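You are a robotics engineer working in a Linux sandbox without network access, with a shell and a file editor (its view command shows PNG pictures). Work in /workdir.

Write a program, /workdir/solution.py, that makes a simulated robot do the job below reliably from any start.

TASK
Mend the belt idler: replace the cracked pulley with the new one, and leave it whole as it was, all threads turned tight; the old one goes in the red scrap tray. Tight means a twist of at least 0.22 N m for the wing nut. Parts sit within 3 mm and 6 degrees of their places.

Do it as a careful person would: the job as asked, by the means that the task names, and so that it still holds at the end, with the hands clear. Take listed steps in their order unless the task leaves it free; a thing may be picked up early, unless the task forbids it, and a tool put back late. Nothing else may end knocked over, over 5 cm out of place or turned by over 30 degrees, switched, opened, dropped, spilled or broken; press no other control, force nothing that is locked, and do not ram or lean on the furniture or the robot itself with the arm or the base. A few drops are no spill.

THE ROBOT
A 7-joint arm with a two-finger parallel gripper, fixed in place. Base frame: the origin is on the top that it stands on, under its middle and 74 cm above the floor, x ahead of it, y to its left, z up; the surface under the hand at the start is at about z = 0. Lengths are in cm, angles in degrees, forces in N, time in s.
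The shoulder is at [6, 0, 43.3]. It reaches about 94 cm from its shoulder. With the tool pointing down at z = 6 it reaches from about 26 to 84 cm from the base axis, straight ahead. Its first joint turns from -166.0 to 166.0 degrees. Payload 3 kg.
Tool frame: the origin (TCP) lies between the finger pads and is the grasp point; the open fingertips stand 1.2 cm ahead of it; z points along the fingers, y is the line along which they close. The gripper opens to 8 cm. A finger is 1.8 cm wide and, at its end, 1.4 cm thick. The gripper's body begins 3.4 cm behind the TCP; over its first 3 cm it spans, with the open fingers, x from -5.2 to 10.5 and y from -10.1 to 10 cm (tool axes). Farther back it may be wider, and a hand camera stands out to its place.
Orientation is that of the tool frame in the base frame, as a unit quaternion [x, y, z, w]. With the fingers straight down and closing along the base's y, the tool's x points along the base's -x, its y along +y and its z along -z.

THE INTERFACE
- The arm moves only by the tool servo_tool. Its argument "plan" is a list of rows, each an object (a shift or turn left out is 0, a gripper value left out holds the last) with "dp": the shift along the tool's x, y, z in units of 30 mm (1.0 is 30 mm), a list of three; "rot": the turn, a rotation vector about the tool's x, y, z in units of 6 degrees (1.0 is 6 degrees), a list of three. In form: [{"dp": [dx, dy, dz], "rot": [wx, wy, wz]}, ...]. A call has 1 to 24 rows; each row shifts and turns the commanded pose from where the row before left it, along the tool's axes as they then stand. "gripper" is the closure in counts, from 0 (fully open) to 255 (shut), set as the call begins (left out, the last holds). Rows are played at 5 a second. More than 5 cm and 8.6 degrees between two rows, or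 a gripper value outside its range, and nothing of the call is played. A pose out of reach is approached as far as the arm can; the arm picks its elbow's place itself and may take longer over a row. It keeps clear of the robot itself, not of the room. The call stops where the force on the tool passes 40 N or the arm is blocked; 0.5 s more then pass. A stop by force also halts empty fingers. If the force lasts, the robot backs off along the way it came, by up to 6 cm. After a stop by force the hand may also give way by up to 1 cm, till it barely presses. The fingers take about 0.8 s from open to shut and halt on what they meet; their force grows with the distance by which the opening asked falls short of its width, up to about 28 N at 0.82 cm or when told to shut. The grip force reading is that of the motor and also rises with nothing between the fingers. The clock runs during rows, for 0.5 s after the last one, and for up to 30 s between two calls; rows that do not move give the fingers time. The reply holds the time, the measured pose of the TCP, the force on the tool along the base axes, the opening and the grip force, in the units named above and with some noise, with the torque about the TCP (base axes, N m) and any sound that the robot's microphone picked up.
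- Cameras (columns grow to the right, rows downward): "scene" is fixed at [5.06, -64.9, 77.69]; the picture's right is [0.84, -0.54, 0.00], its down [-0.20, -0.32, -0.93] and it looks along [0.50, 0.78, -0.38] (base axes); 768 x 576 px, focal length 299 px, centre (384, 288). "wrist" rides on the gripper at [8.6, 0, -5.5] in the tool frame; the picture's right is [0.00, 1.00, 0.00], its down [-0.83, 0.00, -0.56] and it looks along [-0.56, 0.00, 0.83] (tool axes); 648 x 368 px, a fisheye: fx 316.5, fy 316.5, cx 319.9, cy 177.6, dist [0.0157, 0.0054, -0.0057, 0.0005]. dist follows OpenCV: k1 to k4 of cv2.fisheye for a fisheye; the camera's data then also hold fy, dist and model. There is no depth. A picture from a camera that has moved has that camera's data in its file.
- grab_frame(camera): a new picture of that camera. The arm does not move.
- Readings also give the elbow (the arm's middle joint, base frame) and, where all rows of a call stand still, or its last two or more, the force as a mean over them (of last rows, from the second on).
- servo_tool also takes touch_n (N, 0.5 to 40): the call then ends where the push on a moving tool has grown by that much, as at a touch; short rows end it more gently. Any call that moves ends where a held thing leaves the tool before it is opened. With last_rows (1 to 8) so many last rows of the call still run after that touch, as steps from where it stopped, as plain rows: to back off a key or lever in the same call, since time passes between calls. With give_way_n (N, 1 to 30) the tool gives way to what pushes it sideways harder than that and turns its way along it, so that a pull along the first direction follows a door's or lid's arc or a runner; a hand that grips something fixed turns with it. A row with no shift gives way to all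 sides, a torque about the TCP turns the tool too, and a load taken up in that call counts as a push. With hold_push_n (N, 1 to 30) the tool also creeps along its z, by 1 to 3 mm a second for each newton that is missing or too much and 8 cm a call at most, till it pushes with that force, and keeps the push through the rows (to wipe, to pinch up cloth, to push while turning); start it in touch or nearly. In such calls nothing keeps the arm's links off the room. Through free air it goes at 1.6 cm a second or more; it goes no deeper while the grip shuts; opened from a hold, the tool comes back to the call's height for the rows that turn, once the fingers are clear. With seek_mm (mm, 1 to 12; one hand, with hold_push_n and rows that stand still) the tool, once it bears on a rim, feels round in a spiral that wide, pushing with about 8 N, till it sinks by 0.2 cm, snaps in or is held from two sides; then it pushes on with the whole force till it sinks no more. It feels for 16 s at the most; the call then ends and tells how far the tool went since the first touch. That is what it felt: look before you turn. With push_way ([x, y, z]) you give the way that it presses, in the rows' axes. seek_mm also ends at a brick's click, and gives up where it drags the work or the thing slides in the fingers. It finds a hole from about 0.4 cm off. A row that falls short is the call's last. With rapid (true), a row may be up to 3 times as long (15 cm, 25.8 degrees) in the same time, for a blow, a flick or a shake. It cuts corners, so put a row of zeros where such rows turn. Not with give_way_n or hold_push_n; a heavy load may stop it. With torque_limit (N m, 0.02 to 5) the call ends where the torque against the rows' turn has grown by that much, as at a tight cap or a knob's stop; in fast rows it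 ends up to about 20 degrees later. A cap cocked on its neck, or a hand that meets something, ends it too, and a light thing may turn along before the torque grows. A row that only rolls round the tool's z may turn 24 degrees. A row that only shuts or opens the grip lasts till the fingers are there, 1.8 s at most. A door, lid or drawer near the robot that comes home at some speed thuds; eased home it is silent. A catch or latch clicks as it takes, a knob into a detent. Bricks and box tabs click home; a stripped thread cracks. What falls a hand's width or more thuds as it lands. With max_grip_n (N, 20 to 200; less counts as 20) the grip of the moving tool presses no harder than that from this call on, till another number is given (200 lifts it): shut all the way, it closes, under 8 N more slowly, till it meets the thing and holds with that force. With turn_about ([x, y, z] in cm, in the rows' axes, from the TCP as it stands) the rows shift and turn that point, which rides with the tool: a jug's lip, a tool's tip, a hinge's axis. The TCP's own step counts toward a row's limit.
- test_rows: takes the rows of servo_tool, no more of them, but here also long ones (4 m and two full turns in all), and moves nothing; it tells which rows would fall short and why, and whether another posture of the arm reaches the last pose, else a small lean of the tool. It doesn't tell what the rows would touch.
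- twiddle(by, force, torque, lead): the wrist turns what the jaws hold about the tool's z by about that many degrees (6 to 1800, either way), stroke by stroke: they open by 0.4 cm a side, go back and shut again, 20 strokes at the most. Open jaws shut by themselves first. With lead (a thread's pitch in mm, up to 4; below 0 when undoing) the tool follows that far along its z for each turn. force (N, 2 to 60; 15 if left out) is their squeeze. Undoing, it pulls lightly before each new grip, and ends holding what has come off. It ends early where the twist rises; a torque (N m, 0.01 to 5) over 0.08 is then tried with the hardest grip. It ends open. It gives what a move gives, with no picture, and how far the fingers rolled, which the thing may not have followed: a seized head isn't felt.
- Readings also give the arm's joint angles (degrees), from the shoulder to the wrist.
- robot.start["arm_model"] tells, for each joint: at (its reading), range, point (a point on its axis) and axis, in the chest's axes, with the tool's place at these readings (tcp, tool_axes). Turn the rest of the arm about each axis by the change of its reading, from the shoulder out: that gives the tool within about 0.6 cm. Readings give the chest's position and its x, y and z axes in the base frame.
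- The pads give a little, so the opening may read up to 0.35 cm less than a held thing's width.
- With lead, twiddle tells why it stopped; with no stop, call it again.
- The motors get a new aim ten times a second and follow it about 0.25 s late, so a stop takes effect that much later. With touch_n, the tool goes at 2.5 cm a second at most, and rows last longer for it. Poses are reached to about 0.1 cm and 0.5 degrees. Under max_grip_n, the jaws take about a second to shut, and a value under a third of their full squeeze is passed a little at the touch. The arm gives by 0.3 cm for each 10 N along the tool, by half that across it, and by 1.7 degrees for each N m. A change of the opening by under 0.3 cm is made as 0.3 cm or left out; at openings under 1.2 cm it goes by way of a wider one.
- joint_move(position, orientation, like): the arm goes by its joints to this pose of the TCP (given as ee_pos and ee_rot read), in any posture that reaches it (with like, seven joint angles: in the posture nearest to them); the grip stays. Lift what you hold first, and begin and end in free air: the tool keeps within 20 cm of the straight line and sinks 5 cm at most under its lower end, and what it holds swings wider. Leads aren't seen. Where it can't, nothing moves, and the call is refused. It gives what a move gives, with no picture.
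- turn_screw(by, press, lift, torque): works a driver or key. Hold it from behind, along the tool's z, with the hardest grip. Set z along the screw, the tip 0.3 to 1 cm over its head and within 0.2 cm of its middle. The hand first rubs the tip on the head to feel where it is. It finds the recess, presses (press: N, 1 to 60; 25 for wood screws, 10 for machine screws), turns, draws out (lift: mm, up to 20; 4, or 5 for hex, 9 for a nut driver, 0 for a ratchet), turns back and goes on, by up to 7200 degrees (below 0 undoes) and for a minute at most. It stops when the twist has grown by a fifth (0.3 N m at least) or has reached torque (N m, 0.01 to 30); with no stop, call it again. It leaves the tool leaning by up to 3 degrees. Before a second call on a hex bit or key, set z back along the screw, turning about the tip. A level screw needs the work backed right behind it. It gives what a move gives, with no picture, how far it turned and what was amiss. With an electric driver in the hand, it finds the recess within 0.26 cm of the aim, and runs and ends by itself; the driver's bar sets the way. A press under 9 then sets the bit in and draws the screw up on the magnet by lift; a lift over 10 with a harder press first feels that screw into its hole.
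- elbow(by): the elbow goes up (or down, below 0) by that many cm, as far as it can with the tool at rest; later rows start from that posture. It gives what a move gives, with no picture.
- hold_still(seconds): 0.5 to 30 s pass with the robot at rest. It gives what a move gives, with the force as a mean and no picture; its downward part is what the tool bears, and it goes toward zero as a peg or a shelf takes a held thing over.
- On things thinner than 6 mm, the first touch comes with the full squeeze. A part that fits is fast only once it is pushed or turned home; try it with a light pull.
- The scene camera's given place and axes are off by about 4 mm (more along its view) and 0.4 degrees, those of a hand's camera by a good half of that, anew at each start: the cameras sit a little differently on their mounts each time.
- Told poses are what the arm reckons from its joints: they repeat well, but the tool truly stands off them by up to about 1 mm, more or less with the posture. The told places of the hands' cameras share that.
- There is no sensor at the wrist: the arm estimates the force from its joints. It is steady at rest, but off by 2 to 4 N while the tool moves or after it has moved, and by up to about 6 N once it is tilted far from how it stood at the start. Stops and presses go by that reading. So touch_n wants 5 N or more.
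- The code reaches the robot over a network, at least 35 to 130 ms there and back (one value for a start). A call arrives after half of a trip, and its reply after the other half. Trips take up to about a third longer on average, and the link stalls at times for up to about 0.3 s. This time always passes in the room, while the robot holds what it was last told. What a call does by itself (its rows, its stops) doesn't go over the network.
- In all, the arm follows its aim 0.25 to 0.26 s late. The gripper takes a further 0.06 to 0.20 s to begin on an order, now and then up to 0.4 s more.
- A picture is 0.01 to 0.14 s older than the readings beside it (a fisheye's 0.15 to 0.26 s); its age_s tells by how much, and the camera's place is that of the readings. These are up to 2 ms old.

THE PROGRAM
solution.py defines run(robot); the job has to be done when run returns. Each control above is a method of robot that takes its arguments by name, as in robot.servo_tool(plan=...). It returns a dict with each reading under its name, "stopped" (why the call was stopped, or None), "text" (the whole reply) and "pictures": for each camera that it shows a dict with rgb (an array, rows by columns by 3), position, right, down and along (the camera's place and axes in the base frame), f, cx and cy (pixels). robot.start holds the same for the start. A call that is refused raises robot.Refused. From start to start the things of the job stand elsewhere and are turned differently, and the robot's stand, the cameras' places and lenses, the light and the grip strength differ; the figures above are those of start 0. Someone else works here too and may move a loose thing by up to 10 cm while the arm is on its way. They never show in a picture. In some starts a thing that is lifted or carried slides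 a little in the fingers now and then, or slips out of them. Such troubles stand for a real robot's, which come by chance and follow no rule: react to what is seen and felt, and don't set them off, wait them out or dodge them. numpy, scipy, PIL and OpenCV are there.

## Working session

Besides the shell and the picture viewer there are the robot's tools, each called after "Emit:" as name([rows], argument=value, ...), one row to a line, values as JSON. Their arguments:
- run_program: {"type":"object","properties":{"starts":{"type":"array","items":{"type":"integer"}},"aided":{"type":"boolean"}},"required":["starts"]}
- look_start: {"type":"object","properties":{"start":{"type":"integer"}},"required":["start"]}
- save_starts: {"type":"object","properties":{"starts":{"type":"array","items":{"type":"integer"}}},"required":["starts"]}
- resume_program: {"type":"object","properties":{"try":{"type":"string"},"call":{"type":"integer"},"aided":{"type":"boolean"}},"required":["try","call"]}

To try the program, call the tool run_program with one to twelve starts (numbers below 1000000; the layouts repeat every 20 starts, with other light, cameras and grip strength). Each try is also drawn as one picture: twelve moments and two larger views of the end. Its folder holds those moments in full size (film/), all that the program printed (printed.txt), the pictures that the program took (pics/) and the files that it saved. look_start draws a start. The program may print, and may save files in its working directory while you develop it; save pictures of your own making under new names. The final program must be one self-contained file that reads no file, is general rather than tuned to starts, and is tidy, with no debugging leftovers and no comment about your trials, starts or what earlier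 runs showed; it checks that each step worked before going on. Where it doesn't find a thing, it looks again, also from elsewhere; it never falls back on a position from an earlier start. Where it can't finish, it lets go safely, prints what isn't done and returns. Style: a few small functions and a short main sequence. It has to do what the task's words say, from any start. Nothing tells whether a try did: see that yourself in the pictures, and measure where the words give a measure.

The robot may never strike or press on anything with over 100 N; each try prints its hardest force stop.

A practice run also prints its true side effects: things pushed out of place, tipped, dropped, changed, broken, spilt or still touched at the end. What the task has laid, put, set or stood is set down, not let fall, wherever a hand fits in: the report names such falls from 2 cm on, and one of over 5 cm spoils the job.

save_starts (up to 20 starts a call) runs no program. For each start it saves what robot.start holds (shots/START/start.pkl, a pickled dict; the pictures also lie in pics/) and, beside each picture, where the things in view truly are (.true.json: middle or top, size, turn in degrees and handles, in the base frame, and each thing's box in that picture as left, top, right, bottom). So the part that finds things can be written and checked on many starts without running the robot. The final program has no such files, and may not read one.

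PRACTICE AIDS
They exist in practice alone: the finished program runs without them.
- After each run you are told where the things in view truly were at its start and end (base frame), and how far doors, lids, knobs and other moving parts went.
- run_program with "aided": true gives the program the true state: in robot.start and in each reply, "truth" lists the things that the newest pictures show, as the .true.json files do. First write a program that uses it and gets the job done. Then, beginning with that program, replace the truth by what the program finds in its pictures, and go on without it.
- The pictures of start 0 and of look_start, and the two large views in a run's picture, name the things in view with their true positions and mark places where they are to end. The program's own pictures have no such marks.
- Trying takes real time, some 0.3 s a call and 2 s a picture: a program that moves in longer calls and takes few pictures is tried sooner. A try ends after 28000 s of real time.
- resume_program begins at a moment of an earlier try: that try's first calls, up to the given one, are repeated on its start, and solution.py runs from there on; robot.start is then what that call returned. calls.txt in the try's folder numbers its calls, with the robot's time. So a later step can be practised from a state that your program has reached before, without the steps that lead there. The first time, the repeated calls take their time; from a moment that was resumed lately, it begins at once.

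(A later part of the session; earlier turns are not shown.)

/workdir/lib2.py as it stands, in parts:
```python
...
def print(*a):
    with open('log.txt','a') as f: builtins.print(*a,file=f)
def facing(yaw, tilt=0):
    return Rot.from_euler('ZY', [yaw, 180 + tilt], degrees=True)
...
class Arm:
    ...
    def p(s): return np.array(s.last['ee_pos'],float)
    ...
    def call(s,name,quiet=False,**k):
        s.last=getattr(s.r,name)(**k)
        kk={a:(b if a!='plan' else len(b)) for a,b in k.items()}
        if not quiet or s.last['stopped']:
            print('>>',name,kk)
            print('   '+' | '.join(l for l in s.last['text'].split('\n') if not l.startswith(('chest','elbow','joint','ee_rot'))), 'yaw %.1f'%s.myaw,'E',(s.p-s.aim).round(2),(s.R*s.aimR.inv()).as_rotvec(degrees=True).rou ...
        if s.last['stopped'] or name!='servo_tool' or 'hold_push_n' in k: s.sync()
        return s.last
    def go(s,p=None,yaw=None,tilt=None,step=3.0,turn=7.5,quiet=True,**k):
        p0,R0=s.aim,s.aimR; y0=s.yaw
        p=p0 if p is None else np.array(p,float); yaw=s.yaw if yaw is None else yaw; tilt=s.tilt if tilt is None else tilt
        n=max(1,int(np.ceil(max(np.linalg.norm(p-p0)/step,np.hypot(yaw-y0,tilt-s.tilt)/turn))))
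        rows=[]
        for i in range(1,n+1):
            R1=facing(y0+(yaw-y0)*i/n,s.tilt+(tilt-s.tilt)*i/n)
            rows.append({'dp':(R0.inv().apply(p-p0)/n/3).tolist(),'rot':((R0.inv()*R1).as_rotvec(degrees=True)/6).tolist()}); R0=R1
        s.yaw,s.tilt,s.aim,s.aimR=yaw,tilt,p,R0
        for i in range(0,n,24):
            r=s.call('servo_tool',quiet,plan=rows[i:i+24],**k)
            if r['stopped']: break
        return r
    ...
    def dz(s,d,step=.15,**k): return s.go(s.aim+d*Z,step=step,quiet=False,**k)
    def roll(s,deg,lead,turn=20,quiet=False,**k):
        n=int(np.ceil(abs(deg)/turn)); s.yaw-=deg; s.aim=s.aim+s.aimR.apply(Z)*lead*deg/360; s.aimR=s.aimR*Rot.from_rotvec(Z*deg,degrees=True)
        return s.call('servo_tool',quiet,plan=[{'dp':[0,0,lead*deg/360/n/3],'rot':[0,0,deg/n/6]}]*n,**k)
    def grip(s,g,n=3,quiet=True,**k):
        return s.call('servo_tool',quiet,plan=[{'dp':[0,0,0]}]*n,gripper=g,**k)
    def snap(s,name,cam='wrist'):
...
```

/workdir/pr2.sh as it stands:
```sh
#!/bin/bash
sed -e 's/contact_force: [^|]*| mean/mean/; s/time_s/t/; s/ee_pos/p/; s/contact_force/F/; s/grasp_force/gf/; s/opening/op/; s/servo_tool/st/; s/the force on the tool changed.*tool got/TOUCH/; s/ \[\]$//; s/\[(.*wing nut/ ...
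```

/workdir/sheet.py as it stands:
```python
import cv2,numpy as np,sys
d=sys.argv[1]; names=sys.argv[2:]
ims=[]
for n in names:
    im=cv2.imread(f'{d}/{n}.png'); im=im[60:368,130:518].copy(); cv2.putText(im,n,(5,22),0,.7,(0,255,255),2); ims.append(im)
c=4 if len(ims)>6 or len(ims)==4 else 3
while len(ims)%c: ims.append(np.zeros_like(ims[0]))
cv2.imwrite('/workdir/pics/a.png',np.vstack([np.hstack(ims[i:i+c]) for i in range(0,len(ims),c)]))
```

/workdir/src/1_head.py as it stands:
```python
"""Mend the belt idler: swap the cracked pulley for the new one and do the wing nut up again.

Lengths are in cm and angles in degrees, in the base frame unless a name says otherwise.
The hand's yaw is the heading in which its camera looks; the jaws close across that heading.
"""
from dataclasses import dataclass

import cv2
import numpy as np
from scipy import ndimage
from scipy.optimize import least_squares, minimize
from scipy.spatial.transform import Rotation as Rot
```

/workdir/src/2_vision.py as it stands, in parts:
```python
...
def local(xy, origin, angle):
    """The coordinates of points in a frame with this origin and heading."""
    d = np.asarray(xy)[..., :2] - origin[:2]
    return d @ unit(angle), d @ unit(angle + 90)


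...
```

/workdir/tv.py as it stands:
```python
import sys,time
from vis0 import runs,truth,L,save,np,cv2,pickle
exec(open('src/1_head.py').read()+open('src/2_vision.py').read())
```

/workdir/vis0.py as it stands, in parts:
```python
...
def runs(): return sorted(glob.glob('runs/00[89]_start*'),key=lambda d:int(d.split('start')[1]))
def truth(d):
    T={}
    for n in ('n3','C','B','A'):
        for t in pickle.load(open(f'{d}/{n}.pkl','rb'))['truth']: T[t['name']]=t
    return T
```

```bash
cd /workdir && bash pr2.sh runs/015_start0/log.txt 300 | sed -e ':a;N;$!ba;s/\n   truth/ /g' | sed 's/>> st//; s/| mean force[^|]*|//'; tail -4 runs/015_start0/calls.txt
```

```text
 {'plan': 9} t: 289.9 | p: [56.57, 21.0, 9.66] | F: [0.9, -1.3, 1.7] | torque: [0.1, -0.07, -0.1] | op: 4.27 | gf: 27.5 yaw -22.3 E [0.07 0.   0.1 ] [ 0.1 -0.1  0.2]
 {'plan': 9} t: 298.5 | p: [56.67, 20.98, 9.49] | F: [5.8, 0.1, 0.4] | torque: [0.12, 0.21, 0.06] | op: 4.27 | gf: 27.7 yaw -22.7 E [ 0.17 -0.02 -0.  ] [ 0.2 -0.2 -0.2]
 {'plan': 9} t: 307.0 | p: [56.63, 20.98, 9.4] | F: [1.9, 0.8, 2.1] | torque: [0.21, -0.01, 0.04] | op: 4.27 | gf: 28.0 yaw -22.4 E [ 0.13 -0.02 -0.03] [ 0.3 -0.1  0.1]
 {'plan': 9} t: 315.1 | p: [56.64, 20.99, 9.33] | F: [7.7, -1.0, -0.5] | torque: [0.24, 0.37, -0.04] | op: 4.27 | gf: 28.1 yaw -22.7 E [ 0.14 -0.01 -0.04] [ 0.2 -0.  -0.2]
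 {'plan': 9} t: 324.1 | p: [56.59, 21.0, 9.2] | F: [6.3, 0.8, 0.7] | torque: [0.38, 0.06, -0.01] | op: 4.27 | gf: 28.0 yaw -22.5 E [ 0.09  0.   -0.11] [ 0.2  0.1 -0. ]
 {'plan': 9} t: 333.3 | p: [56.66, 20.98, 9.15] | F: [5.2, 0.0, -0.9] | torque: [0.37, 0.14, -0.03] | op: 4.27 | gf: 28.1 yaw -23.0 E [ 0.16 -0.02 -0.09] [ 0.3 -0.1 -0.5]
 {'plan': 9} t: 341.7 | p: [56.64, 20.97, 9.05] | F: [5.3, 0.3, 1.2] | torque: [0.38, 0.16, 0.03] | op: 4.27 | gf: 27.9 yaw -22.6 E [ 0.14 -0.03 -0.13] [ 0.2  0.1 -0.1]
 {'plan': 9} t: 350.6 | p: [56.62, 20.98, 8.95] | F: [3.7, 1.3, 0.0] | torque: [0.23, 0.19, 0.15] | op: 4.27 | gf: 28.0 yaw -22.8 E [ 0.12 -0.02 -0.17] [ 0.2  0.1 -0.4]
 {'plan': 9} t: 358.7 | p: [56.63, 20.98, 8.86] | F: [5.5, -2.4, 0.1] | torque: [0.55, 0.08, -0.08] | op: 4.27 | gf: 27.7 yaw -23.0 E [ 0.13 -0.02 -0.2 ] [ 0.2 -0.  -0.5]
 {'plan': 9} t: 367.4 | p: [56.6, 20.99, 8.79] | F: [4.4, 0.1, 1.5] | torque: [0.26, 0.15, -0.04] | op: 4.27 | gf: 27.6 yaw -22.8 E [ 0.1  -0.01 -0.21] [ 0.2 -0.  -0.4]
 {'plan': 4, 'gripper': 255} t: 373.6 | p: [56.45, 21.02, 8.75]  torque: [0.23, 0.23, -0.01] | op: 4.27 | gf: 28.0 yaw 157.7 E [-0.05  0.02 -0.24] [-0.1  0.   0.2]  u [nut', [56.5, 21.0, 8.5], -117.0, 0, [7.3, 9.6])]
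 {'plan': 3, 'gripper': 255} t: 375.7 | p: [56.46, 21.04, 8.75]  torque: [0.35, 0.0, -0.06] | op: 4.27 | gf: 27.9 yaw 147.4 E [-0.04  0.04 -0.24] [-0.1  0.  -0.1]  v0 [nut', [56.5, 21.0, 8.5], -127.0, 0, [7.3, 9.6])]
 {'plan': 3, 'gripper': 255} t: 377.9 | p: [56.47, 21.05, 8.74]  torque: [0.31, 0.04, 0.06] | op: 4.27 | gf: 27.8 yaw 137.7 E [-0.03  0.05 -0.25] [-0.1  0.   0.2]  v1 [nut', [56.5, 21.0, 8.5], -137.0, 0, [7.3, 9.6])]
 {'plan': 3, 'gripper': 255} t: 380.1 | p: [56.48, 21.07, 8.74]  torque: [0.26, 0.13, 0.04] | op: 4.27 | gf: 27.7 yaw 127.5 E [-0.02  0.07 -0.25] [0.1 0.1 0. ]  v2 [nut', [56.5, 21.0, 8.5], -147.0, 0, [7.3, 9.6])]
 {'plan': 3, 'gripper': 255} t: 382.3 | p: [56.5, 21.08, 8.74]  torque: [0.35, 0.19, 0.11] | op: 4.27 | gf: 27.7 yaw 117.7 E [ 0.    0.08 -0.25] [0.1 0.1 0.2]  v3 [nut', [56.5, 21.0, 8.5], -157.0, 0, [7.3, 9.6])]
 {'plan': 3, 'gripper': 255} t: 384.4 | p: [56.52, 21.1, 8.73]  torque: [0.08, -0.14, 0.09] | op: 4.27 | gf: 28.1 yaw 107.8 E [ 0.02  0.1  -0.26] [0.2 0.  0.3]  v4 [nut', [56.5, 21.0, 8.5], -167.0, 0, [7.3, 9.6])]
 {'plan': 3, 'gripper': 255} t: 386.5 | p: [56.54, 21.1, 8.73]  torque: [0.25, 0.06, 0.07] | op: 4.27 | gf: 27.9 yaw 97.8 E [ 0.04  0.1  -0.26] [0.2 0.  0.3]  v5 [nut', [56.5, 21.0, 8.5], -177.0, 0, [7.3, 9.6])]
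 {'plan': 3, 'gripper': 255} t: 388.7 | p: [56.56, 21.1, 8.72]  torque: [0.27, 0.13, 0.09] | op: 4.27 | gf: 28.3 yaw 87.7 E [ 0.06  0.1  -0.27] [ 0.2 -0.   0.2]  v6 [nut', [56.5, 21.0, 8.5], 173.0, 0, [7.3, 9.6])]
 {'plan': 3, 'gripper': 255} t: 390.8 | p: [56.58, 21.09, 8.74]  torque: [0.16, -0.05, -0.03] | op: 4.27 | gf: 27.9 yaw 77.7 E [ 0.08  0.09 -0.25] [ 0.1 -0.1  0.1]  v7 [nut', [56.5, 21.0, 8.5], 163.0, 0, [7.3, 9.6])]
 {'plan': 3, 'gripper': 255} t: 392.9 | p: [56.6, 21.09, 8.74]  torque: [0.2, 0.04, 0.07] | op: 4.27 | gf: 28.2 yaw 67.8 E [ 0.1   0.09 -0.25] [ 0.2 -0.1  0.3]  v8 [nut', [56.5, 21.0, 8.5], 153.0, 0, [7.3, 9.6])]
 {'plan': 3, 'gripper': 255} t: 395.0 | p: [56.61, 21.08, 8.74]  torque: [0.24, -0.04, -0.03] | op: 4.27 | gf: 28.2 yaw 57.8 E [ 0.11  0.08 -0.25] [-0.2  0.1  0.3]  v9 [nut', [56.5, 21.0, 8.5], 143.0, 0, [7.3, 9.6])]
 {'plan': 3, 'gripper': 255} t: 397.1 | p: [56.63, 21.07, 8.73]  torque: [0.12, 0.06, 0.02] | op: 4.27 | gf: 28.2 yaw 47.6 E [ 0.13  0.07 -0.26] [-0.   0.1  0.1]  v10 [nut', [56.5, 21.0, 8.5], 133.0, 0, [7.3, 9.6])]
 {'plan': 3, 'gripper': 255} t: 399.3 | p: [56.64, 21.07, 8.73]  torque: [0.3, 0.29, 0.06] | op: 4.27 | gf: 28.3 yaw 37.4 E [ 0.14  0.07 -0.26] [ 0.1  0.  -0.1]  v11 [nut', [56.5, 21.0, 8.4], 123.0, 0, [7.3, 9.6])]
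 {'plan': 3, 'gripper': 255} t: 401.4 | p: [56.65, 21.05, 8.73]  torque: [0.2, 0.15, -0.06] | op: 4.27 | gf: 27.5 yaw 27.5 E [ 0.15  0.05 -0.26] [0.1 0.  0. ]  v12 [nut', [56.5, 21.0, 8.4], 113.0, 0, [7.3, 9.6])]
 {'plan': 3, 'gripper': 255} t: 403.5 | p: [56.66, 21.04, 8.73]  torque: [0.44, 0.03, 0.11] | op: 4.27 | gf: 28.0 yaw 17.8 E [ 0.16  0.04 -0.26] [0.1 0.  0.3]  v13 [nut', [56.5, 21.0, 8.4], 104.0, 0, [7.3, 9.6])]
 {'plan': 3, 'gripper': 255} t: 405.8 | p: [56.66, 21.02, 8.72]  torque: [0.4, 0.14, -0.08] | op: 4.27 | gf: 28.1 yaw 7.7 E [ 0.16  0.02 -0.27] [0.1 0.  0.2]  v14 [nut', [56.5, 21.0, 8.4], 93.0, 0, [7.3, 9.6])]
 {'plan': 3, 'gripper': 255} t: 408.1 | p: [56.69, 21.01, 8.7]  torque: [0.1, 0.25, -0.15] | op: 4.27 | gf: 28.2 yaw -2.4 E [ 0.19  0.01 -0.29] [ 0.2 -0.   0.1]  v15 [nut', [56.5, 21.0, 8.4], 83.0, 0, [7.3, 9.6])]
 {'plan': 3, 'gripper': 255} t: 410.4 | p: [56.69, 20.99, 8.7]  torque: [0.24, -0.01, -0.02] | op: 4.27 | gf: 28.0 yaw -12.3 E [ 0.19 -0.01 -0.29] [ 0.2 -0.1  0.2]  v16 [nut', [56.5, 21.0, 8.4], 73.0, 0, [7.3, 9.6])]
 {'plan': 3, 'gripper': 255} t: 412.5 | p: [56.68, 20.97, 8.7]  torque: [0.24, 0.24, 0.04] | op: 4.27 | gf: 27.8 yaw -22.3 E [ 0.18 -0.03 -0.29] [0.4 0.  0.2]  v17 [nut', [56.5, 21.0, 8.4], 64.0, 0, [7.3, 9.6])]
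 {'plan': 3, 'gripper': 255} t: 420.7 | p: [56.51, 21.01, 8.62]  torque: [0.16, 0.04, 0.04] | op: 4.25 | gf: 27.8 yaw 147.7 E [ 0.01  0.01 -0.31] [-0.1  0.1  0.2]  v0 [nut', [56.5, 21.0, 8.4], 54.0, 0, [7.3, 9.6])]
 {'plan': 3, 'gripper': 255} t: 422.8 | p: [56.51, 21.02, 8.62]  torque: [0.2, 0.06, 0.05] | op: 4.25 | gf: 28.2 yaw 137.7 E [ 0.01  0.02 -0.31] [0.  0.1 0.2]  v1 [nut', [56.5, 21.0, 8.4], 44.0, 0, [7.3, 9.6])]
 {'plan': 3, 'gripper': 255} t: 424.9 | p: [56.52, 21.02, 8.61]  torque: [0.33, 0.09, 0.03] | op: 4.25 | gf: 28.2 yaw 127.8 E [ 0.02  0.02 -0.32] [0.1 0.1 0.3]  v2 [nut', [56.5, 21.0, 8.4], 34.0, 0, [7.3, 9.6])]
 {'plan': 3, 'gripper': 255} t: 427.1 | p: [56.52, 21.03, 8.61]  torque: [0.22, 0.16, 0.03] | op: 4.25 | gf: 28.2 yaw 117.5 E [ 0.02  0.03 -0.32] [ 0.1  0.1 -0. ]  v3 [nut', [56.5, 21.0, 8.4], 23.0, 0, [7.3, 9.6])]
 {'plan': 3, 'gripper': 255} t: 429.2 | p: [56.53, 21.03, 8.61]  torque: [0.1, 0.15, 0.19] | op: 4.25 | gf: 28.2 yaw 107.6 E [ 0.03  0.03 -0.32] [0.2 0.  0.1]  v4 [nut', [56.5, 21.0, 8.4], 13.0, 0, [7.3, 9.6])]
 {'plan': 3, 'gripper': 255} t: 431.3 | p: [56.54, 21.03, 8.61]  torque: [0.26, 0.23, 0.06] | op: 4.25 | gf: 28.0 yaw 97.7 E [ 0.04  0.03 -0.32] [0.2 0.  0.2]  v5 [nut', [56.5, 21.0, 8.4], 4.0, 0, [7.3, 9.6])]
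 {'plan': 3, 'gripper': 255} t: 433.5 | p: [56.55, 21.04, 8.61]  torque: [0.25, 0.02, 0.03] | op: 4.25 | gf: 28.2 yaw 87.7 E [ 0.05  0.04 -0.32] [ 0.3 -0.   0.2]  v6 [nut', [56.5, 21.0, 8.4], -6.0, 0, [7.3, 9.6])]
 {'plan': 3, 'gripper': 255} t: 435.6 | p: [56.56, 21.04, 8.61]  torque: [0.21, 0.08, -0.02] | op: 4.25 | gf: 27.6 yaw 77.7 E [ 0.06  0.04 -0.32] [ 0.2 -0.   0.1]  v7 [nut', [56.5, 21.0, 8.4], -16.0, 0, [7.3, 9.6])]
 {'plan': 3, 'gripper': 255} t: 437.7 | p: [56.56, 21.06, 8.6]  torque: [0.4, 0.26, -0.06] | op: 4.25 | gf: 28.1 yaw 68.0 E [ 0.06  0.06 -0.33] [ 0.3 -0.1  0.5]  v8 [nut', [56.5, 21.0, 8.4], -26.0, 0, [7.2, 9.5])]
 {'plan': 3, 'gripper': 255} t: 439.8 | p: [56.57, 21.05, 8.6]  torque: [0.41, -0.09, 0.11] | op: 4.25 | gf: 28.2 yaw 57.9 E [ 0.07  0.05 -0.33] [0.1 0.1 0.4]  v9 [nut', [56.5, 21.0, 8.4], -36.0, 0, [7.2, 9.5])]
 {'plan': 3, 'gripper': 255} t: 441.9 | p: [56.58, 21.05, 8.6]  torque: [0.08, 0.17, 0.02] | op: 4.25 | gf: 27.8 yaw 47.8 E [ 0.08  0.05 -0.33] [ 0.3 -0.1  0.3]  v10 [nut', [56.5, 21.0, 8.4], -46.0, 0, [7.2, 9.5])]
 {'plan': 3, 'gripper': 255} t: 444.0 | p: [56.59, 21.04, 8.6]  torque: [0.36, 0.21, 0.16] | op: 4.25 | gf: 28.3 yaw 37.7 E [ 0.09  0.04 -0.33] [0.1 0.  0.2]  v11 [nut', [56.5, 21.0, 8.4], -56.0, 0, [7.2, 9.5])]
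 {'plan': 3, 'gripper': 255} t: 446.1 | p: [56.59, 21.04, 8.6]  torque: [0.35, 0.41, 0.11] | op: 4.25 | gf: 27.9 yaw 27.7 E [ 0.09  0.04 -0.33] [0.3 0.2 0.1]  v12 [nut', [56.5, 21.0, 8.4], -66.0, 0, [7.2, 9.5])]
 {'plan': 3, 'gripper': 255} t: 448.3 | p: [56.6, 21.03, 8.6]  torque: [0.47, 0.05, -0.04] | op: 4.25 | gf: 27.8 yaw 17.5 E [ 0.1   0.03 -0.33] [ 0.4  0.3 -0. ]  v13 [nut', [56.5, 21.0, 8.4], -77.0, 0, [7.2, 9.5])]
 {'plan': 3, 'gripper': 255} t: 450.4 | p: [56.6, 21.03, 8.6]  torque: [0.23, -0.02, 0.1] | op: 4.25 | gf: 28.4 yaw 7.7 E [ 0.1   0.03 -0.33] [0.3 0.1 0.2]  v14 [nut', [56.5, 21.0, 8.4], -86.0, 0, [7.2, 9.5])]
 {'plan': 3, 'gripper': 255} t: 452.5 | p: [56.6, 21.02, 8.6]  torque: [0.02, -0.11, 0.1] | op: 4.25 | gf: 28.2 yaw -2.2 E [ 0.1   0.02 -0.33] [0.3 0.1 0.3]  v15 [nut', [56.5, 21.0, 8.4], -96.0, 0, [7.2, 9.5])]
 {'plan': 3, 'gripper': 255} t: 454.7 | p: [56.57, 21.02, 8.6]  torque: [-0.09, 0.19, 0.16] | op: 4.27 | gf: 27.5 yaw -12.0 E [ 0.07  0.02 -0.33] [0.3 0.2 0.4]  v16 [nut', [56.5, 21.0, 8.4], -105.0, 0, [7.2, 9.5])]
 {'plan': 3, 'gripper': 255} t: 456.9 | p: [56.47, 21.07, 8.59]  torque: [0.58, -0.02, 0.1] | op: 4.27 | gf: 27.8 yaw -22.1 E [-0.03  0.07 -0.34] [0.2 0.4 0.3]  v17 [nut', [56.5, 21.0, 8.4], -109.0, 0, [7.2, 9.5])]
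 {'plan': 3, 'gripper': 255} t: 464.7 | p: [56.48, 21.06, 8.55]  torque: [0.54, -0.02, 0.08] | op: 4.2 | gf: 26.6 yaw 148.0 E [-0.02  0.06 -0.32] [0.2 0.3 0.4]  v0 [nut', [56.5, 21.0, 8.4], -109.0, 0, [7.2, 9.5])]
 {'plan': 3, 'gripper': 255} t: 467.4 | p: [56.52, 21.05, 8.55]  torque: [-0.27, 0.16, -0.13] | op: 4.01 | gf: 26.7 yaw 137.4 E [ 0.02  0.05 -0.32] [ 0.2  0.2 -0.1]  v1 [nut', [56.5, 21.0, 8.4], -109.0, 0, [7.2, 9.5])]
 {'plan': 1} t: 469.0 | p: [56.56, 20.99, 8.61] | F: [-0.1, 0.2, 0.5] | torque: [0.09, 0.02, -0.03] | op: 1.68 | gf: 28.0 | stopped in row 1: the held thing left the tool; the commanded pose is now the measured one yaw 127.4 E [ 0.06 -0.01 -0.26] [ 0.3  0.1 -0.1]
 {'plan': 3, 'gripper': 255} t: 470.2 | p: [56.56, 20.99, 8.61]  torque: [0.06, 0.02, -0.02] | op: 1.68 | gf: 27.7 yaw 127.4 E [0. 0. 0.] [ 0.1 -0.1 -0. ]  v2 [nut', [56.5, 21.0, 8.4], -87.0, 0, [7.2, 9.5])]
 {'plan': 3, 'gripper': 255} t: 472.3 | p: [56.56, 20.99, 8.61]  torque: [0.36, 0.06, -0.14] | op: 1.68 | gf: 28.1 yaw 117.5 E [0. 0. 0.] [ 0.1 -0.1  0.1]  v3 [nut', [56.5, 21.0, 8.4], -97.0, 0, [7.2, 9.5])]
 {'plan': 3, 'gripper': 255} t: 474.4 | p: [56.57, 20.97, 8.61]  torque: [0.17, 0.1, 0.0] | op: 1.63 | gf: 27.6 yaw 107.2 E [ 0.01 -0.02  0.  ] [ 0.1 -0.1 -0.1]  v4 [nut', [56.5, 21.0, 8.4], -99.0, 0, [7.2, 9.5])]
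 {'plan': 3, 'gripper': 255} t: 476.6 | p: [56.56, 20.97, 8.61]  torque: [0.28, 0.53, 0.12] | op: 1.61 | gf: 28.1 yaw 97.7 E [ 0.   -0.02  0.  ] [ 0.1 -0.2  0.3]  v5 [nut', [56.5, 21.0, 8.4], -104.0, 0, [7.2, 9.5])]
 {'plan': 3, 'gripper': 255} t: 478.7 | p: [56.56, 20.99, 8.61]  torque: [0.31, -0.37, 0.1] | op: 1.66 | gf: 27.8 yaw 87.6 E [0. 0. 0.] [-0.2 -0.   0.2]  v6 [nut', [56.5, 21.0, 8.4], -107.0, 0, [7.2, 9.5])]
 {'plan': 3, 'gripper': 255} t: 480.8 | p: [56.56, 21.02, 8.61]  torque: [0.23, 0.01, 0.16] | op: 1.7 | gf: 27.5 yaw 77.3 E [0.   0.03 0.  ] [ 0.  -0.1 -0. ]  v7 [nut', [56.5, 21.0, 8.4], -107.0, 0, [7.2, 9.5])]
 {'plan': 3, 'gripper': 255} t: 482.9 | p: [56.57, 21.03, 8.61]  torque: [0.17, 0.09, -0.07] | op: 1.7 | gf: 27.6 yaw 67.6 E [0.01 0.04 0.  ] [-0.  -0.3  0.2]  v8 [nut', [56.5, 21.0, 8.4], -107.0, 0, [7.2, 9.5])]
 {'plan': 3, 'gripper': 255} t: 485.1 | p: [56.56, 20.99, 8.6]  torque: [0.35, 0.05, -0.1] | op: 1.66 | gf: 28.0 yaw 57.2 E [ 0.    0.   -0.01] [-0.1 -0.1 -0.2]  v9 [nut', [56.5, 21.0, 8.4], -107.0, 0, [7.2, 9.5])]
 {'plan': 3, 'gripper': 255} t: 487.3 | p: [56.59, 21.02, 8.6]  torque: [0.47, 0.19, 0.1] | op: 1.63 | gf: 28.0 yaw 47.6 E [ 0.03  0.03 -0.01] [-0.  -0.2  0.3]  v10 [nut', [56.5, 21.0, 8.4], -107.0, 0, [7.2, 9.5])]
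 {'plan': 3, 'gripper': 255} t: 489.4 | p: [56.57, 21.0, 8.6]  torque: [0.14, 0.02, 0.05] | op: 1.7 | gf: 27.6 yaw 37.6 E [ 0.01  0.01 -0.01] [ 0.3 -0.   0.2]  v11 [nut', [56.5, 21.0, 8.4], -108.0, 0, [7.2, 9.5])]
 {'plan': 3, 'gripper': 255} t: 491.5 | p: [56.56, 21.0, 8.6]  torque: [0.49, 0.13, 0.18] | op: 1.7 | gf: 27.7 yaw 28.0 E [ 0.    0.01 -0.01] [ 0.2 -0.1  0.6]  v12 [nut', [56.5, 21.0, 8.4], -116.0, 0, [7.2, 9.5])]
 {'plan': 3, 'gripper': 255} t: 493.6 | p: [56.56, 21.0, 8.6]  torque: [-0.1, 0.2, 0.47] | op: 1.73 | gf: 28.7 yaw 18.5 E [ 0.    0.01 -0.01] [ 0.1 -0.2  1.1]  v13 [nut', [56.5, 21.0, 8.4], -125.0, 0, [7.2, 9.5])]
372 491.6 s grab_frame
373 492.4 s servo_tool
374 493.6 s servo_tool
375 493.7 s grab_frame
```

```bash
cd /workdir && python3 - <<'E'
s=open('lib2.py').read()
s=s.replace("""            rows.append({'dp':(R0.inv().apply(p-p0)/n/3).tolist(),'rot':((R0.inv()*R1).as_rotvec(degrees=True)/6).tolist()}); R0=R1
        s.yaw,s.tilt,s.aim,s.aimR=yaw,tilt,p,R0""","""            dp=s.aimR.inv().apply(p0+(p-p0)*i/n-s.aim).round(2); w=(s.aimR.inv()*R1).as_rotvec(degrees=True).round(1)
            rows.append({'dp':(dp/3).tolist(),'rot':(w/6).tolist()}); s.aim=s.aim+s.aimR.apply(dp); s.aimR=s.aimR*Rot.from_rotvec(w,degrees=True)
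        s.yaw,s.tilt=yaw,tilt""")
s=s.replace("""        n=int(np.ceil(abs(deg)/turn)); s.yaw-=deg; s.aim=s.aim+s.aimR.apply(Z)*lead*deg/360; s.aimR=s.aimR*Rot.from_rotvec(Z*deg,degrees=True)
        return s.call('servo_tool',quiet,plan=[{'dp':[0,0,lead*deg/360/n/3],'rot':[0,0,deg/n/6]}]*n,**k)""","""        n=int(np.ceil(abs(deg)/turn)); dz=np.diff(np.linspace(0,lead*deg/360,n+1).round(2)); w=np.diff(np.linspace(0,deg,n+1).round(1))
        s.yaw-=deg; s.aim=s.aim+s.aimR.apply(Z)*dz.sum(); s.aimR=s.aimR*Rot.from_rotvec(Z*deg,degrees=True)
        return s.call('servo_tool',quiet,plan=[{'dp':[0,0,a/3],'rot':[0,0,b/6]} for a,b in zip(dz.tolist(),w.tolist())],**k)""")
open('lib2.py','w').write(s)
E
cp lib2.py solution.py && cat >> solution.py <<'E'
def run(robot):
    a=Arm(robot,18); a.snap('s')
    for i in range(25):
        r=a.roll(3,0,quiet=True); r=a.grip(255,quiet=False); a.snap('v%d'%i)
E
```

```text
(no output)
```

Emit:
resume_program(try="runs/015_start0", call=375, aided=true)

```text
start 0: the program ran to its end; ended at 547 s after 76 calls; force stops 0; side effects: id nut is still touched; picture: runs/016_start0/film.png
truly, at the start (base frame, cm): new pulley middle [32.0, 9.5, 1.3], turned -173.0 degrees; spacer collar middle [56.5, 21.0, 6.6], turned 0.0 degrees; wing nut middle [56.5, 21.0, 8.4], turned 0.0 degrees; cracked pulley middle [56.5, 21.0, 4.7], turned 0.0 degrees; red scrap tray top [76.4, 12.1, 0.4], turned -24.0 degrees; leaflet middle [48.1, 53.8, 13.3], turned -5.0 degrees; scrap tray middle [76.4, 12.1, 1.8], turned -24.0 degrees
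truly, at the end (base frame, cm): new pulley middle [56.5, 21.0, 4.7], turned -173.0 degrees; spacer collar middle [56.4, 21.0, 6.6], turned -53.0 degrees; wing nut middle [56.5, 21.0, 8.4], turned 178.0 degrees; cracked pulley middle [76.4, 12.2, 1.7], turned 0.0 degrees; red scrap tray top [76.4, 12.1, 0.4], turned -24.0 degrees; scrap tray middle [76.4, 12.1, 1.8], turned -24.0 degrees; leaflet middle [48.1, 53.8, 13.3], turned -5.0 degrees; ribbon reel middle [37.0, -11.0, 0.9], turned -9.0 degrees
```

```bash
cd /workdir && bash pr2.sh runs/016_start0/log.txt 300 | sed -e ':a;N;$!ba;s/\n   truth/ /g' | sed 's/>> st//; s/| mean force[^|]*|//; s/{[^}]*}//'; python3 sheet.py runs/016_start0 s v3 v8 v24
```

```text
   truth s [nut', [56.5, 21.0, 8.4], -125.0, 0, [7.2, 9.5])]
  t: 495.8 | p: [56.54, 21.0, 8.59]  torque: [0.44, 0.09, 0.59] | op: 1.73 | gf: 28.5 yaw 15.4 E [-0.01  0.    0.  ] [-0.   0.1 -0. ]  v0 [nut', [56.5, 21.0, 8.4], -128.0, 0, [7.2, 9.5])]
  t: 497.9 | p: [56.54, 21.0, 8.59]  torque: [0.54, 0.01, 0.82] | op: 1.75 | gf: 28.2 yaw 12.6 E [-0.01  0.    0.  ] [-0.1 -0.1  0.2]  v1 [nut', [56.5, 21.0, 8.4], -130.0, 0, [7.2, 9.5])]
  t: 500.1 | p: [56.55, 21.0, 8.59]  torque: [0.59, -0.05, 0.78] | op: 1.75 | gf: 28.4 yaw 9.8 E [0. 0. 0.] [-0.  -0.   0.3]  v2 [nut', [56.5, 21.0, 8.4], -133.0, 0, [7.2, 9.5])]
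  t: 502.2 | p: [56.54, 21.0, 8.59]  torque: [0.32, -0.03, 0.9] | op: 1.78 | gf: 28.2 yaw 6.9 E [-0.01  0.    0.  ] [-0.1 -0.   0.5]  v3 [nut', [56.5, 21.0, 8.4], -135.0, 0, [7.2, 9.5])]
  t: 504.3 | p: [56.54, 21.0, 8.59]  torque: [0.4, -0.13, 0.87] | op: 1.78 | gf: 28.2 yaw 3.7 E [-0.01  0.    0.  ] [-0.1  0.1  0.3]  v4 [nut', [56.5, 21.0, 8.4], -138.0, 0, [7.2, 9.5])]
  t: 506.4 | p: [56.55, 21.0, 8.59]  torque: [0.68, 0.03, 0.9] | op: 1.8 | gf: 27.8 yaw 0.9 E [0. 0. 0.] [-0.1 -0.1  0.5]  v5 [nut', [56.5, 21.0, 8.4], -141.0, 0, [7.2, 9.5])]
  t: 508.6 | p: [56.56, 21.01, 8.59]  torque: [0.16, 0.52, 0.91] | op: 1.87 | gf: 27.7 yaw -2.2 E [0.01 0.01 0.  ] [-0.   0.   0.4]  v6 [nut', [56.5, 21.0, 8.4], -143.0, 0, [7.2, 9.5])]
  t: 510.7 | p: [56.57, 21.01, 8.59]  torque: [0.2, 0.38, 1.01] | op: 1.92 | gf: 28.0 yaw -4.8 E [0.02 0.01 0.  ] [-0.1 -0.1  0.8]  v7 [nut', [56.5, 21.0, 8.4], -145.0, 0, [7.2, 9.5])]
  t: 512.8 | p: [56.58, 21.02, 8.59]  torque: [0.58, -0.16, 1.13] | op: 1.97 | gf: 28.2 yaw -7.9 E [0.03 0.02 0.  ] [-0.   0.1  0.7]  v8 [nut', [56.5, 21.0, 8.4], -146.0, 0, [7.2, 9.5])]
  t: 514.9 | p: [56.57, 21.01, 8.59]  torque: [0.08, 0.3, 1.06] | op: 2.04 | gf: 28.1 yaw -10.7 E [0.02 0.01 0.  ] [-0.1 -0.1  0.9]  v9 [nut', [56.5, 21.0, 8.4], -148.0, 0, [7.2, 9.5])]
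  t: 517.1 | p: [56.58, 21.02, 8.59]  torque: [0.37, -0.1, 0.93] | op: 2.09 | gf: 28.0 yaw -13.8 E [0.03 0.02 0.  ] [-0.   0.1  0.8]  v10 [nut', [56.5, 21.0, 8.4], -151.0, 0, [7.2, 9.5])]
  t: 519.1 | p: [56.58, 21.02, 8.59]  torque: [0.39, 0.05, 1.15] | op: 2.14 | gf: 27.9 yaw -16.6 E [0.03 0.02 0.  ] [-0.1  0.   1. ]  v11 [nut', [56.5, 21.0, 8.4], -153.0, 0, [7.2, 9.5])]
  t: 521.4 | p: [56.56, 21.01, 8.59]  torque: [0.26, 0.47, 1.14] | op: 2.21 | gf: 27.6 yaw -19.6 E [0.01 0.01 0.  ] [-0. -0.  1.]  v12 [nut', [56.5, 21.0, 8.4], -154.0, 0, [7.2, 9.5])]
  t: 523.5 | p: [56.56, 21.01, 8.59]  torque: [0.16, 0.37, 1.24] | op: 2.26 | gf: 28.1 yaw -22.5 E [0.01 0.01 0.  ] [-0.1  0.   1.1]  v13 [nut', [56.5, 21.0, 8.4], -157.0, 0, [7.2, 9.5])]
  t: 525.6 | p: [56.57, 21.01, 8.58]  torque: [0.43, -0.16, 1.29] | op: 2.3 | gf: 28.1 yaw -25.5 E [ 0.02  0.01 -0.01] [-0.1  0.1  1. ]  v14 [nut', [56.5, 21.0, 8.4], -159.0, 0, [7.2, 9.5])]
  t: 527.7 | p: [56.57, 21.01, 8.58]  torque: [0.09, 0.62, 1.23] | op: 2.35 | gf: 28.0 yaw -28.1 E [ 0.02  0.01 -0.01] [-0.2  0.   1.5]  v15 [nut', [56.5, 21.0, 8.4], -161.0, 0, [7.2, 9.5])]
  t: 529.8 | p: [56.57, 21.01, 8.58]  torque: [0.18, -0.36, 1.32] | op: 2.4 | gf: 27.7 yaw -31.4 E [ 0.02  0.01 -0.01] [-0.1  0.1  1.1]  v16 [nut', [56.5, 21.0, 8.4], -163.0, 0, [7.2, 9.5])]
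  t: 531.9 | p: [56.58, 21.01, 8.58]  torque: [0.0, 0.41, 1.35] | op: 2.47 | gf: 27.4 yaw -34.1 E [ 0.03  0.01 -0.01] [-0.2  0.1  1.5]  v17 [nut', [56.5, 21.0, 8.4], -165.0, 0, [7.2, 9.5])]
  t: 534.1 | p: [56.58, 21.01, 8.58]  torque: [0.14, -0.36, 1.45] | op: 2.52 | gf: 27.9 yaw -37.3 E [ 0.03  0.01 -0.01] [-0.1  0.1  1.2]  v18 [nut', [56.5, 21.0, 8.4], -168.0, 0, [7.2, 9.5])]
  t: 536.2 | p: [56.58, 21.01, 8.57]  torque: [0.11, 0.49, 1.52] | op: 2.57 | gf: 28.0 yaw -40.1 E [ 0.03  0.01 -0.02] [-0.2  0.1  1.5]  v19 [nut', [56.5, 21.0, 8.4], -170.0, 0, [7.2, 9.5])]
  t: 538.4 | p: [56.58, 21.01, 8.57]  torque: [0.36, -0.38, 1.43] | op: 2.62 | gf: 28.6 yaw -42.8 E [ 0.03  0.01 -0.02] [-0.3  0.   1.8]  v20 [nut', [56.5, 21.0, 8.4], -172.0, 0, [7.2, 9.5])]
  t: 540.5 | p: [56.59, 21.01, 8.57]  torque: [0.19, 0.47, 1.58] | op: 2.66 | gf: 27.9 yaw -45.6 E [ 0.04  0.01 -0.02] [-0.2  0.1  1.9]  v21 [nut', [56.5, 21.0, 8.4], -175.0, 0, [7.2, 9.5])]
  t: 542.6 | p: [56.59, 21.01, 8.56]  torque: [0.2, -0.21, 1.66] | op: 2.71 | gf: 27.9 yaw -48.9 E [ 0.04  0.01 -0.03] [-0.3  0.   1.7]  v22 [nut', [56.5, 21.0, 8.4], -177.0, 0, [7.2, 9.5])]
  t: 544.7 | p: [56.59, 21.01, 8.56]  torque: [0.15, 0.68, 1.64] | op: 2.78 | gf: 28.1 yaw -51.7 E [ 0.04  0.01 -0.03] [-0.1  0.1  1.9]  v23 [nut', [56.5, 21.0, 8.4], -179.0, 0, [7.2, 9.5])]
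  t: 546.9 | p: [56.59, 21.01, 8.56]  torque: [0.32, 0.68, 1.67] | op: 2.83 | gf: 27.6 yaw -54.4 E [ 0.04  0.01 -0.03] [-0.3  0.2  2.2]  v24 [nut', [56.5, 21.0, 8.4], 178.0, 0, [7.2, 9.5])]
```

View /workdir/pics/a.png

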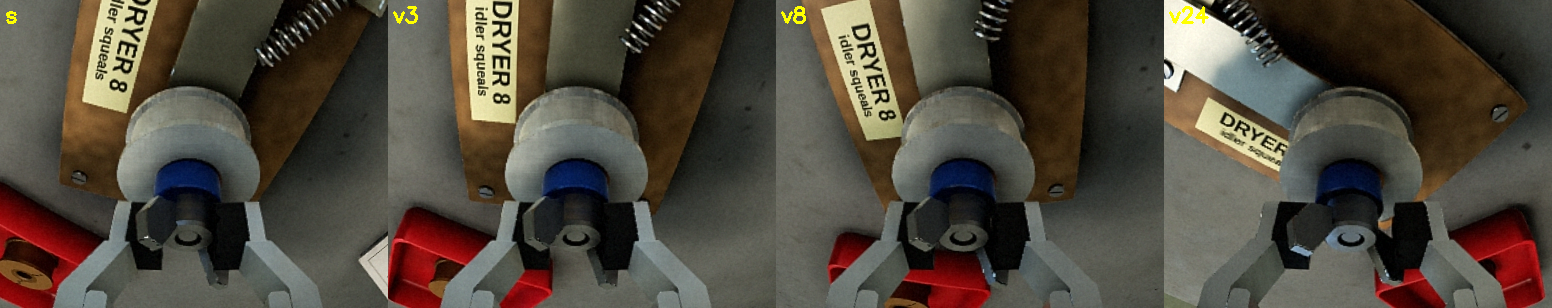

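```bash
cd /workdir && cat > t3.py <<'E'
exec(open('tv.py').read())
for d in runs():
    T=truth(d); S=np.array(T['wing nut']['centre'][:2]); N=np.array(T['new pulley']['centre'][:2]); Q=np.array(T['red scrap tray']['top'][:2]); Lf=T['leaflet']; b=T['wing nut']['yaw']
    pol=lambda p:'%3.0f/%4.0f'%(np.hypot(p[0]-6,p[1]),np.degrees(np.arctan2(p[1],p[0]-6)))
    def dl(p,q):
        P=np.linspace(p,q,30); x,y=local(P,np.array(Lf['centre']),Lf['yaw']); D=np.hypot(np.maximum(abs(x)-21,0),np.maximum(abs(y)-9.65,0)); return '%4.1f>%4.1f>%4.1f'%(D[0],D.min(),D[-1])
    print(d[14:].rjust(2),'S',pol(S),'N',pol(N),'Q',pol(Q),'L',pol(Lf['centre']),'| inboard N %5.1f %5.1f Q %5.1f %5.1f'%(*local(N,S,b),*local(Q,S,b)),'| leaf N',dl(S,N),'Q',dl(S,Q))
E
python3 t3.py
```

```text
 0 S  55/  23 N  28/  20 Q  71/  10 L  68/  52 | inboard N -24.5 -11.5 Q  19.9  -8.9 | leaf N 22.3>22.3>35.9 Q 22.3>22.3>31.4
 1 S  54/  73 N  36/  90 Q  67/  56 L  70/  93 | inboard N -21.8  -0.1 Q  18.7 -11.8 | leaf N 17.2>14.3>14.4 Q 17.2>17.2>31.8
 2 S  48/ -18 N  26/ -34 Q  76/ -30 L  67/   9 | inboard N -17.0 -17.0 Q  31.4  -2.4 | leaf N 22.8>22.8>38.9 Q 22.8>22.8>29.3
 3 S  54/  73 N  31/  72 Q  70/  56 L  70/  98 | inboard N -20.1 -11.5 Q  21.6 -12.1 | leaf N 19.0>19.0>35.3 Q 19.0>19.0>29.8
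 4 S  52/  30 N  43/  22 Q  79/  16 L  59/  51 | inboard N  -5.2  -9.7 Q  30.1  -4.5 | leaf N 12.4>12.4>19.9 Q 12.4>12.4>27.5
 5 S  50/  25 N  66/  32 Q  80/  26 L  77/  48 | inboard N  10.1  13.7 Q  25.9  14.0 | leaf N 26.9>12.9>12.9 Q 26.9>12.0>12.0
 7 S  45/  16 N  63/  28 Q  35/  -6 L  65/ -18 | inboard N -21.1  -2.8 Q  17.7   5.4 | leaf N 25.4>25.4>29.4 Q 25.4>22.5>22.5
 8 S  57/  27 N  36/  54 Q  71/  17 L  80/  46 | inboard N -28.9   3.3 Q  17.5  -5.2 | leaf N 22.6>22.6>28.0 Q 22.6>22.4>22.5
 9 S  40/  57 N  77/  54 Q  28/  88 L  45/  16 | inboard N -36.6  -3.7 Q  18.8 -10.7 | leaf N 20.4>20.4>28.3 Q 20.4>20.4>32.1
10 S  50/  25 N  29/  43 Q  78/  15 L  68/  44 | inboard N -24.4  -1.3 Q  29.4  -1.0 | leaf N 16.5>16.2>18.2 Q 16.5>16.5>19.8
11 S  48/  51 N  35/  16 Q  78/  46 L  66/  75 | inboard N -16.4 -22.6 Q  30.3  -4.5 | leaf N 15.2>15.2>37.2 Q 15.2>15.2>26.4
12 S  53/  18 N  43/  -3 Q  79/   5 L  56/  41 | inboard N  -7.4 -18.3 Q  28.1  -8.7 | leaf N 10.8>10.8>29.2 Q 10.8>10.8>24.6
13 S  57/  27 N  52/  11 Q  82/  14 L  79/  53 | inboard N   0.7 -15.9 Q  28.8  -6.2 | leaf N 26.6>26.6>42.3 Q 26.6>26.6>33.4
14 S  60/  75 N  43/  94 Q  79/  68 L  81/  93 | inboard N -24.0   2.3 Q  20.9   0.6 | leaf N 19.7>15.4>16.1 Q 19.7>19.7>22.4
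15 S  55/  23 N  60/  30 Q  74/  11 L  66/  47 | inboard N   1.2   9.4 Q  22.0  -7.0 | leaf N 18.0> 8.8> 8.8 Q 18.0>18.0>27.6
16 S  52/ -20 N  23/  -7 Q  71/ -28 L  64/   4 | inboard N -29.1  -7.8 Q  21.1  -1.3 | leaf N 16.7>14.9>19.2 Q 16.7>16.7>25.6
17 S  53/  56 N  38/  37 Q  77/  46 L  59/  88 | inboard N -14.4 -15.6 Q  24.7  -9.1 | leaf N 21.4>21.4>32.5 Q 21.4>21.4>36.9
18 S  57/  27 N  33/  33 Q  74/  18 L  75/  47 | inboard N -22.7  -7.9 Q  19.9  -2.9 | leaf N 18.1>18.1>31.2 Q 18.1>16.5>16.9
19 S  48/  65 N  69/  72 Q  31/  48 L  62/  35 | inboard N -22.6   1.1 Q  20.1   0.8 | leaf N 22.3>22.3>25.8 Q 22.3>17.7>17.7
22 S  48/ -18 N  26/ -34 Q  76/ -30 L  67/   9 | inboard N -17.0 -17.0 Q  31.4  -2.4 | leaf N 22.8>22.8>38.9 Q 22.8>22.8>29.3
```

```bash
cd /workdir && cp lib2.py solution.py && cat >> solution.py <<'E'
def test(a,pts):
    p,R=a.aim,a.aimR; rows=[]
    for q,yaw,tilt in pts:
        R1=facing(yaw,tilt); rows.append({'dp':(R.inv().apply(np.array(q)-p)/3).tolist(),'rot':((R.inv()*R1).as_rotvec(degrees=True)/6).tolist()}); p,R=np.array(q),R1
    return a.r.test_rows(plan=rows)
def run(robot):
    a=Arm(robot); print(robot.start['arm_model']); a.go([56,0,14],90,quiet=False)
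    r=test(a,[([86,0,12],90,0),([86,0,2],90,0)]); print(r.keys(),r)
    r=test(a,[([76,0,12],90,0),([76,0,2],90,0)]); print(r)
    r=test(a,[([22,0,12],90,0),([22,0,2],90,0)]); print(r)
    for yaw,tilt in ((90,0),(0,0),(180,0),(180,15),(0,-15),(180,-15),(0,15)):
        out=[]
        for rad in (12,14,16,18,20,22,24,76,77,78,79,80,81,82,83,84):
            r=test(a,[([56,0,12],yaw,tilt),([6+rad,0,12],yaw,tilt),([6+rad,0,2],yaw,tilt)]); out.append((rad,r['text'][:12]))
        print(yaw,tilt,out)
    a.go([56,0,14],175); a.go([28,0,12],quiet=False); print(a.last['joint angles'],a.last['elbow']); a.go([28,0,2],quiet=False); print(a.last['joint angles'],a.last['elbow'])
    a.go([28,0,12]); a.go([56,0,14],quiet=False); print(a.last['joint angles'],a.last['elbow'],a.last['text'])
    a.call('elbow',by=20); print(a.last['joint angles'],a.last['elbow'])
    a.call('elbow',by=20); print(a.last['joint angles'],a.last['elbow'])
E
```

```text
(no output)
```

Emit:
run_program(starts=[4], aided=true)

```text
start 4: the program ran to its end; ended at 22 s after 123 calls; force stops 0; side effects: none; picture: runs/017_start4/film.png
truly, at the start (base frame, cm): new pulley middle [46.3, 16.3, 1.3], turned -78.0 degrees; spacer collar middle [51.5, 26.0, 6.6], turned 0.0 degrees; wing nut middle [51.5, 26.0, 8.4], turned 0.0 degrees; cracked pulley middle [51.5, 26.0, 4.7], turned 0.0 degrees; red scrap tray top [81.6, 21.5, 0.4], turned 11.0 degrees; ribbon reel middle [32.0, -6.0, 0.9], turned -9.0 degrees
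truly, at the end (base frame, cm): new pulley middle [46.3, 16.3, 1.3], turned -78.0 degrees; spacer collar middle [51.5, 26.0, 6.6], turned 0.0 degrees; wing nut middle [51.5, 26.0, 8.4], turned 0.0 degrees; cracked pulley middle [51.5, 26.0, 4.7], turned 0.0 degrees; red scrap tray top [81.6, 21.5, 0.4], turned 11.0 degrees; ribbon reel middle [32.0, -6.0, 0.9], turned -9.0 degrees; scrap tray middle [81.6, 21.5, 1.8], turned 11.0 degrees
```

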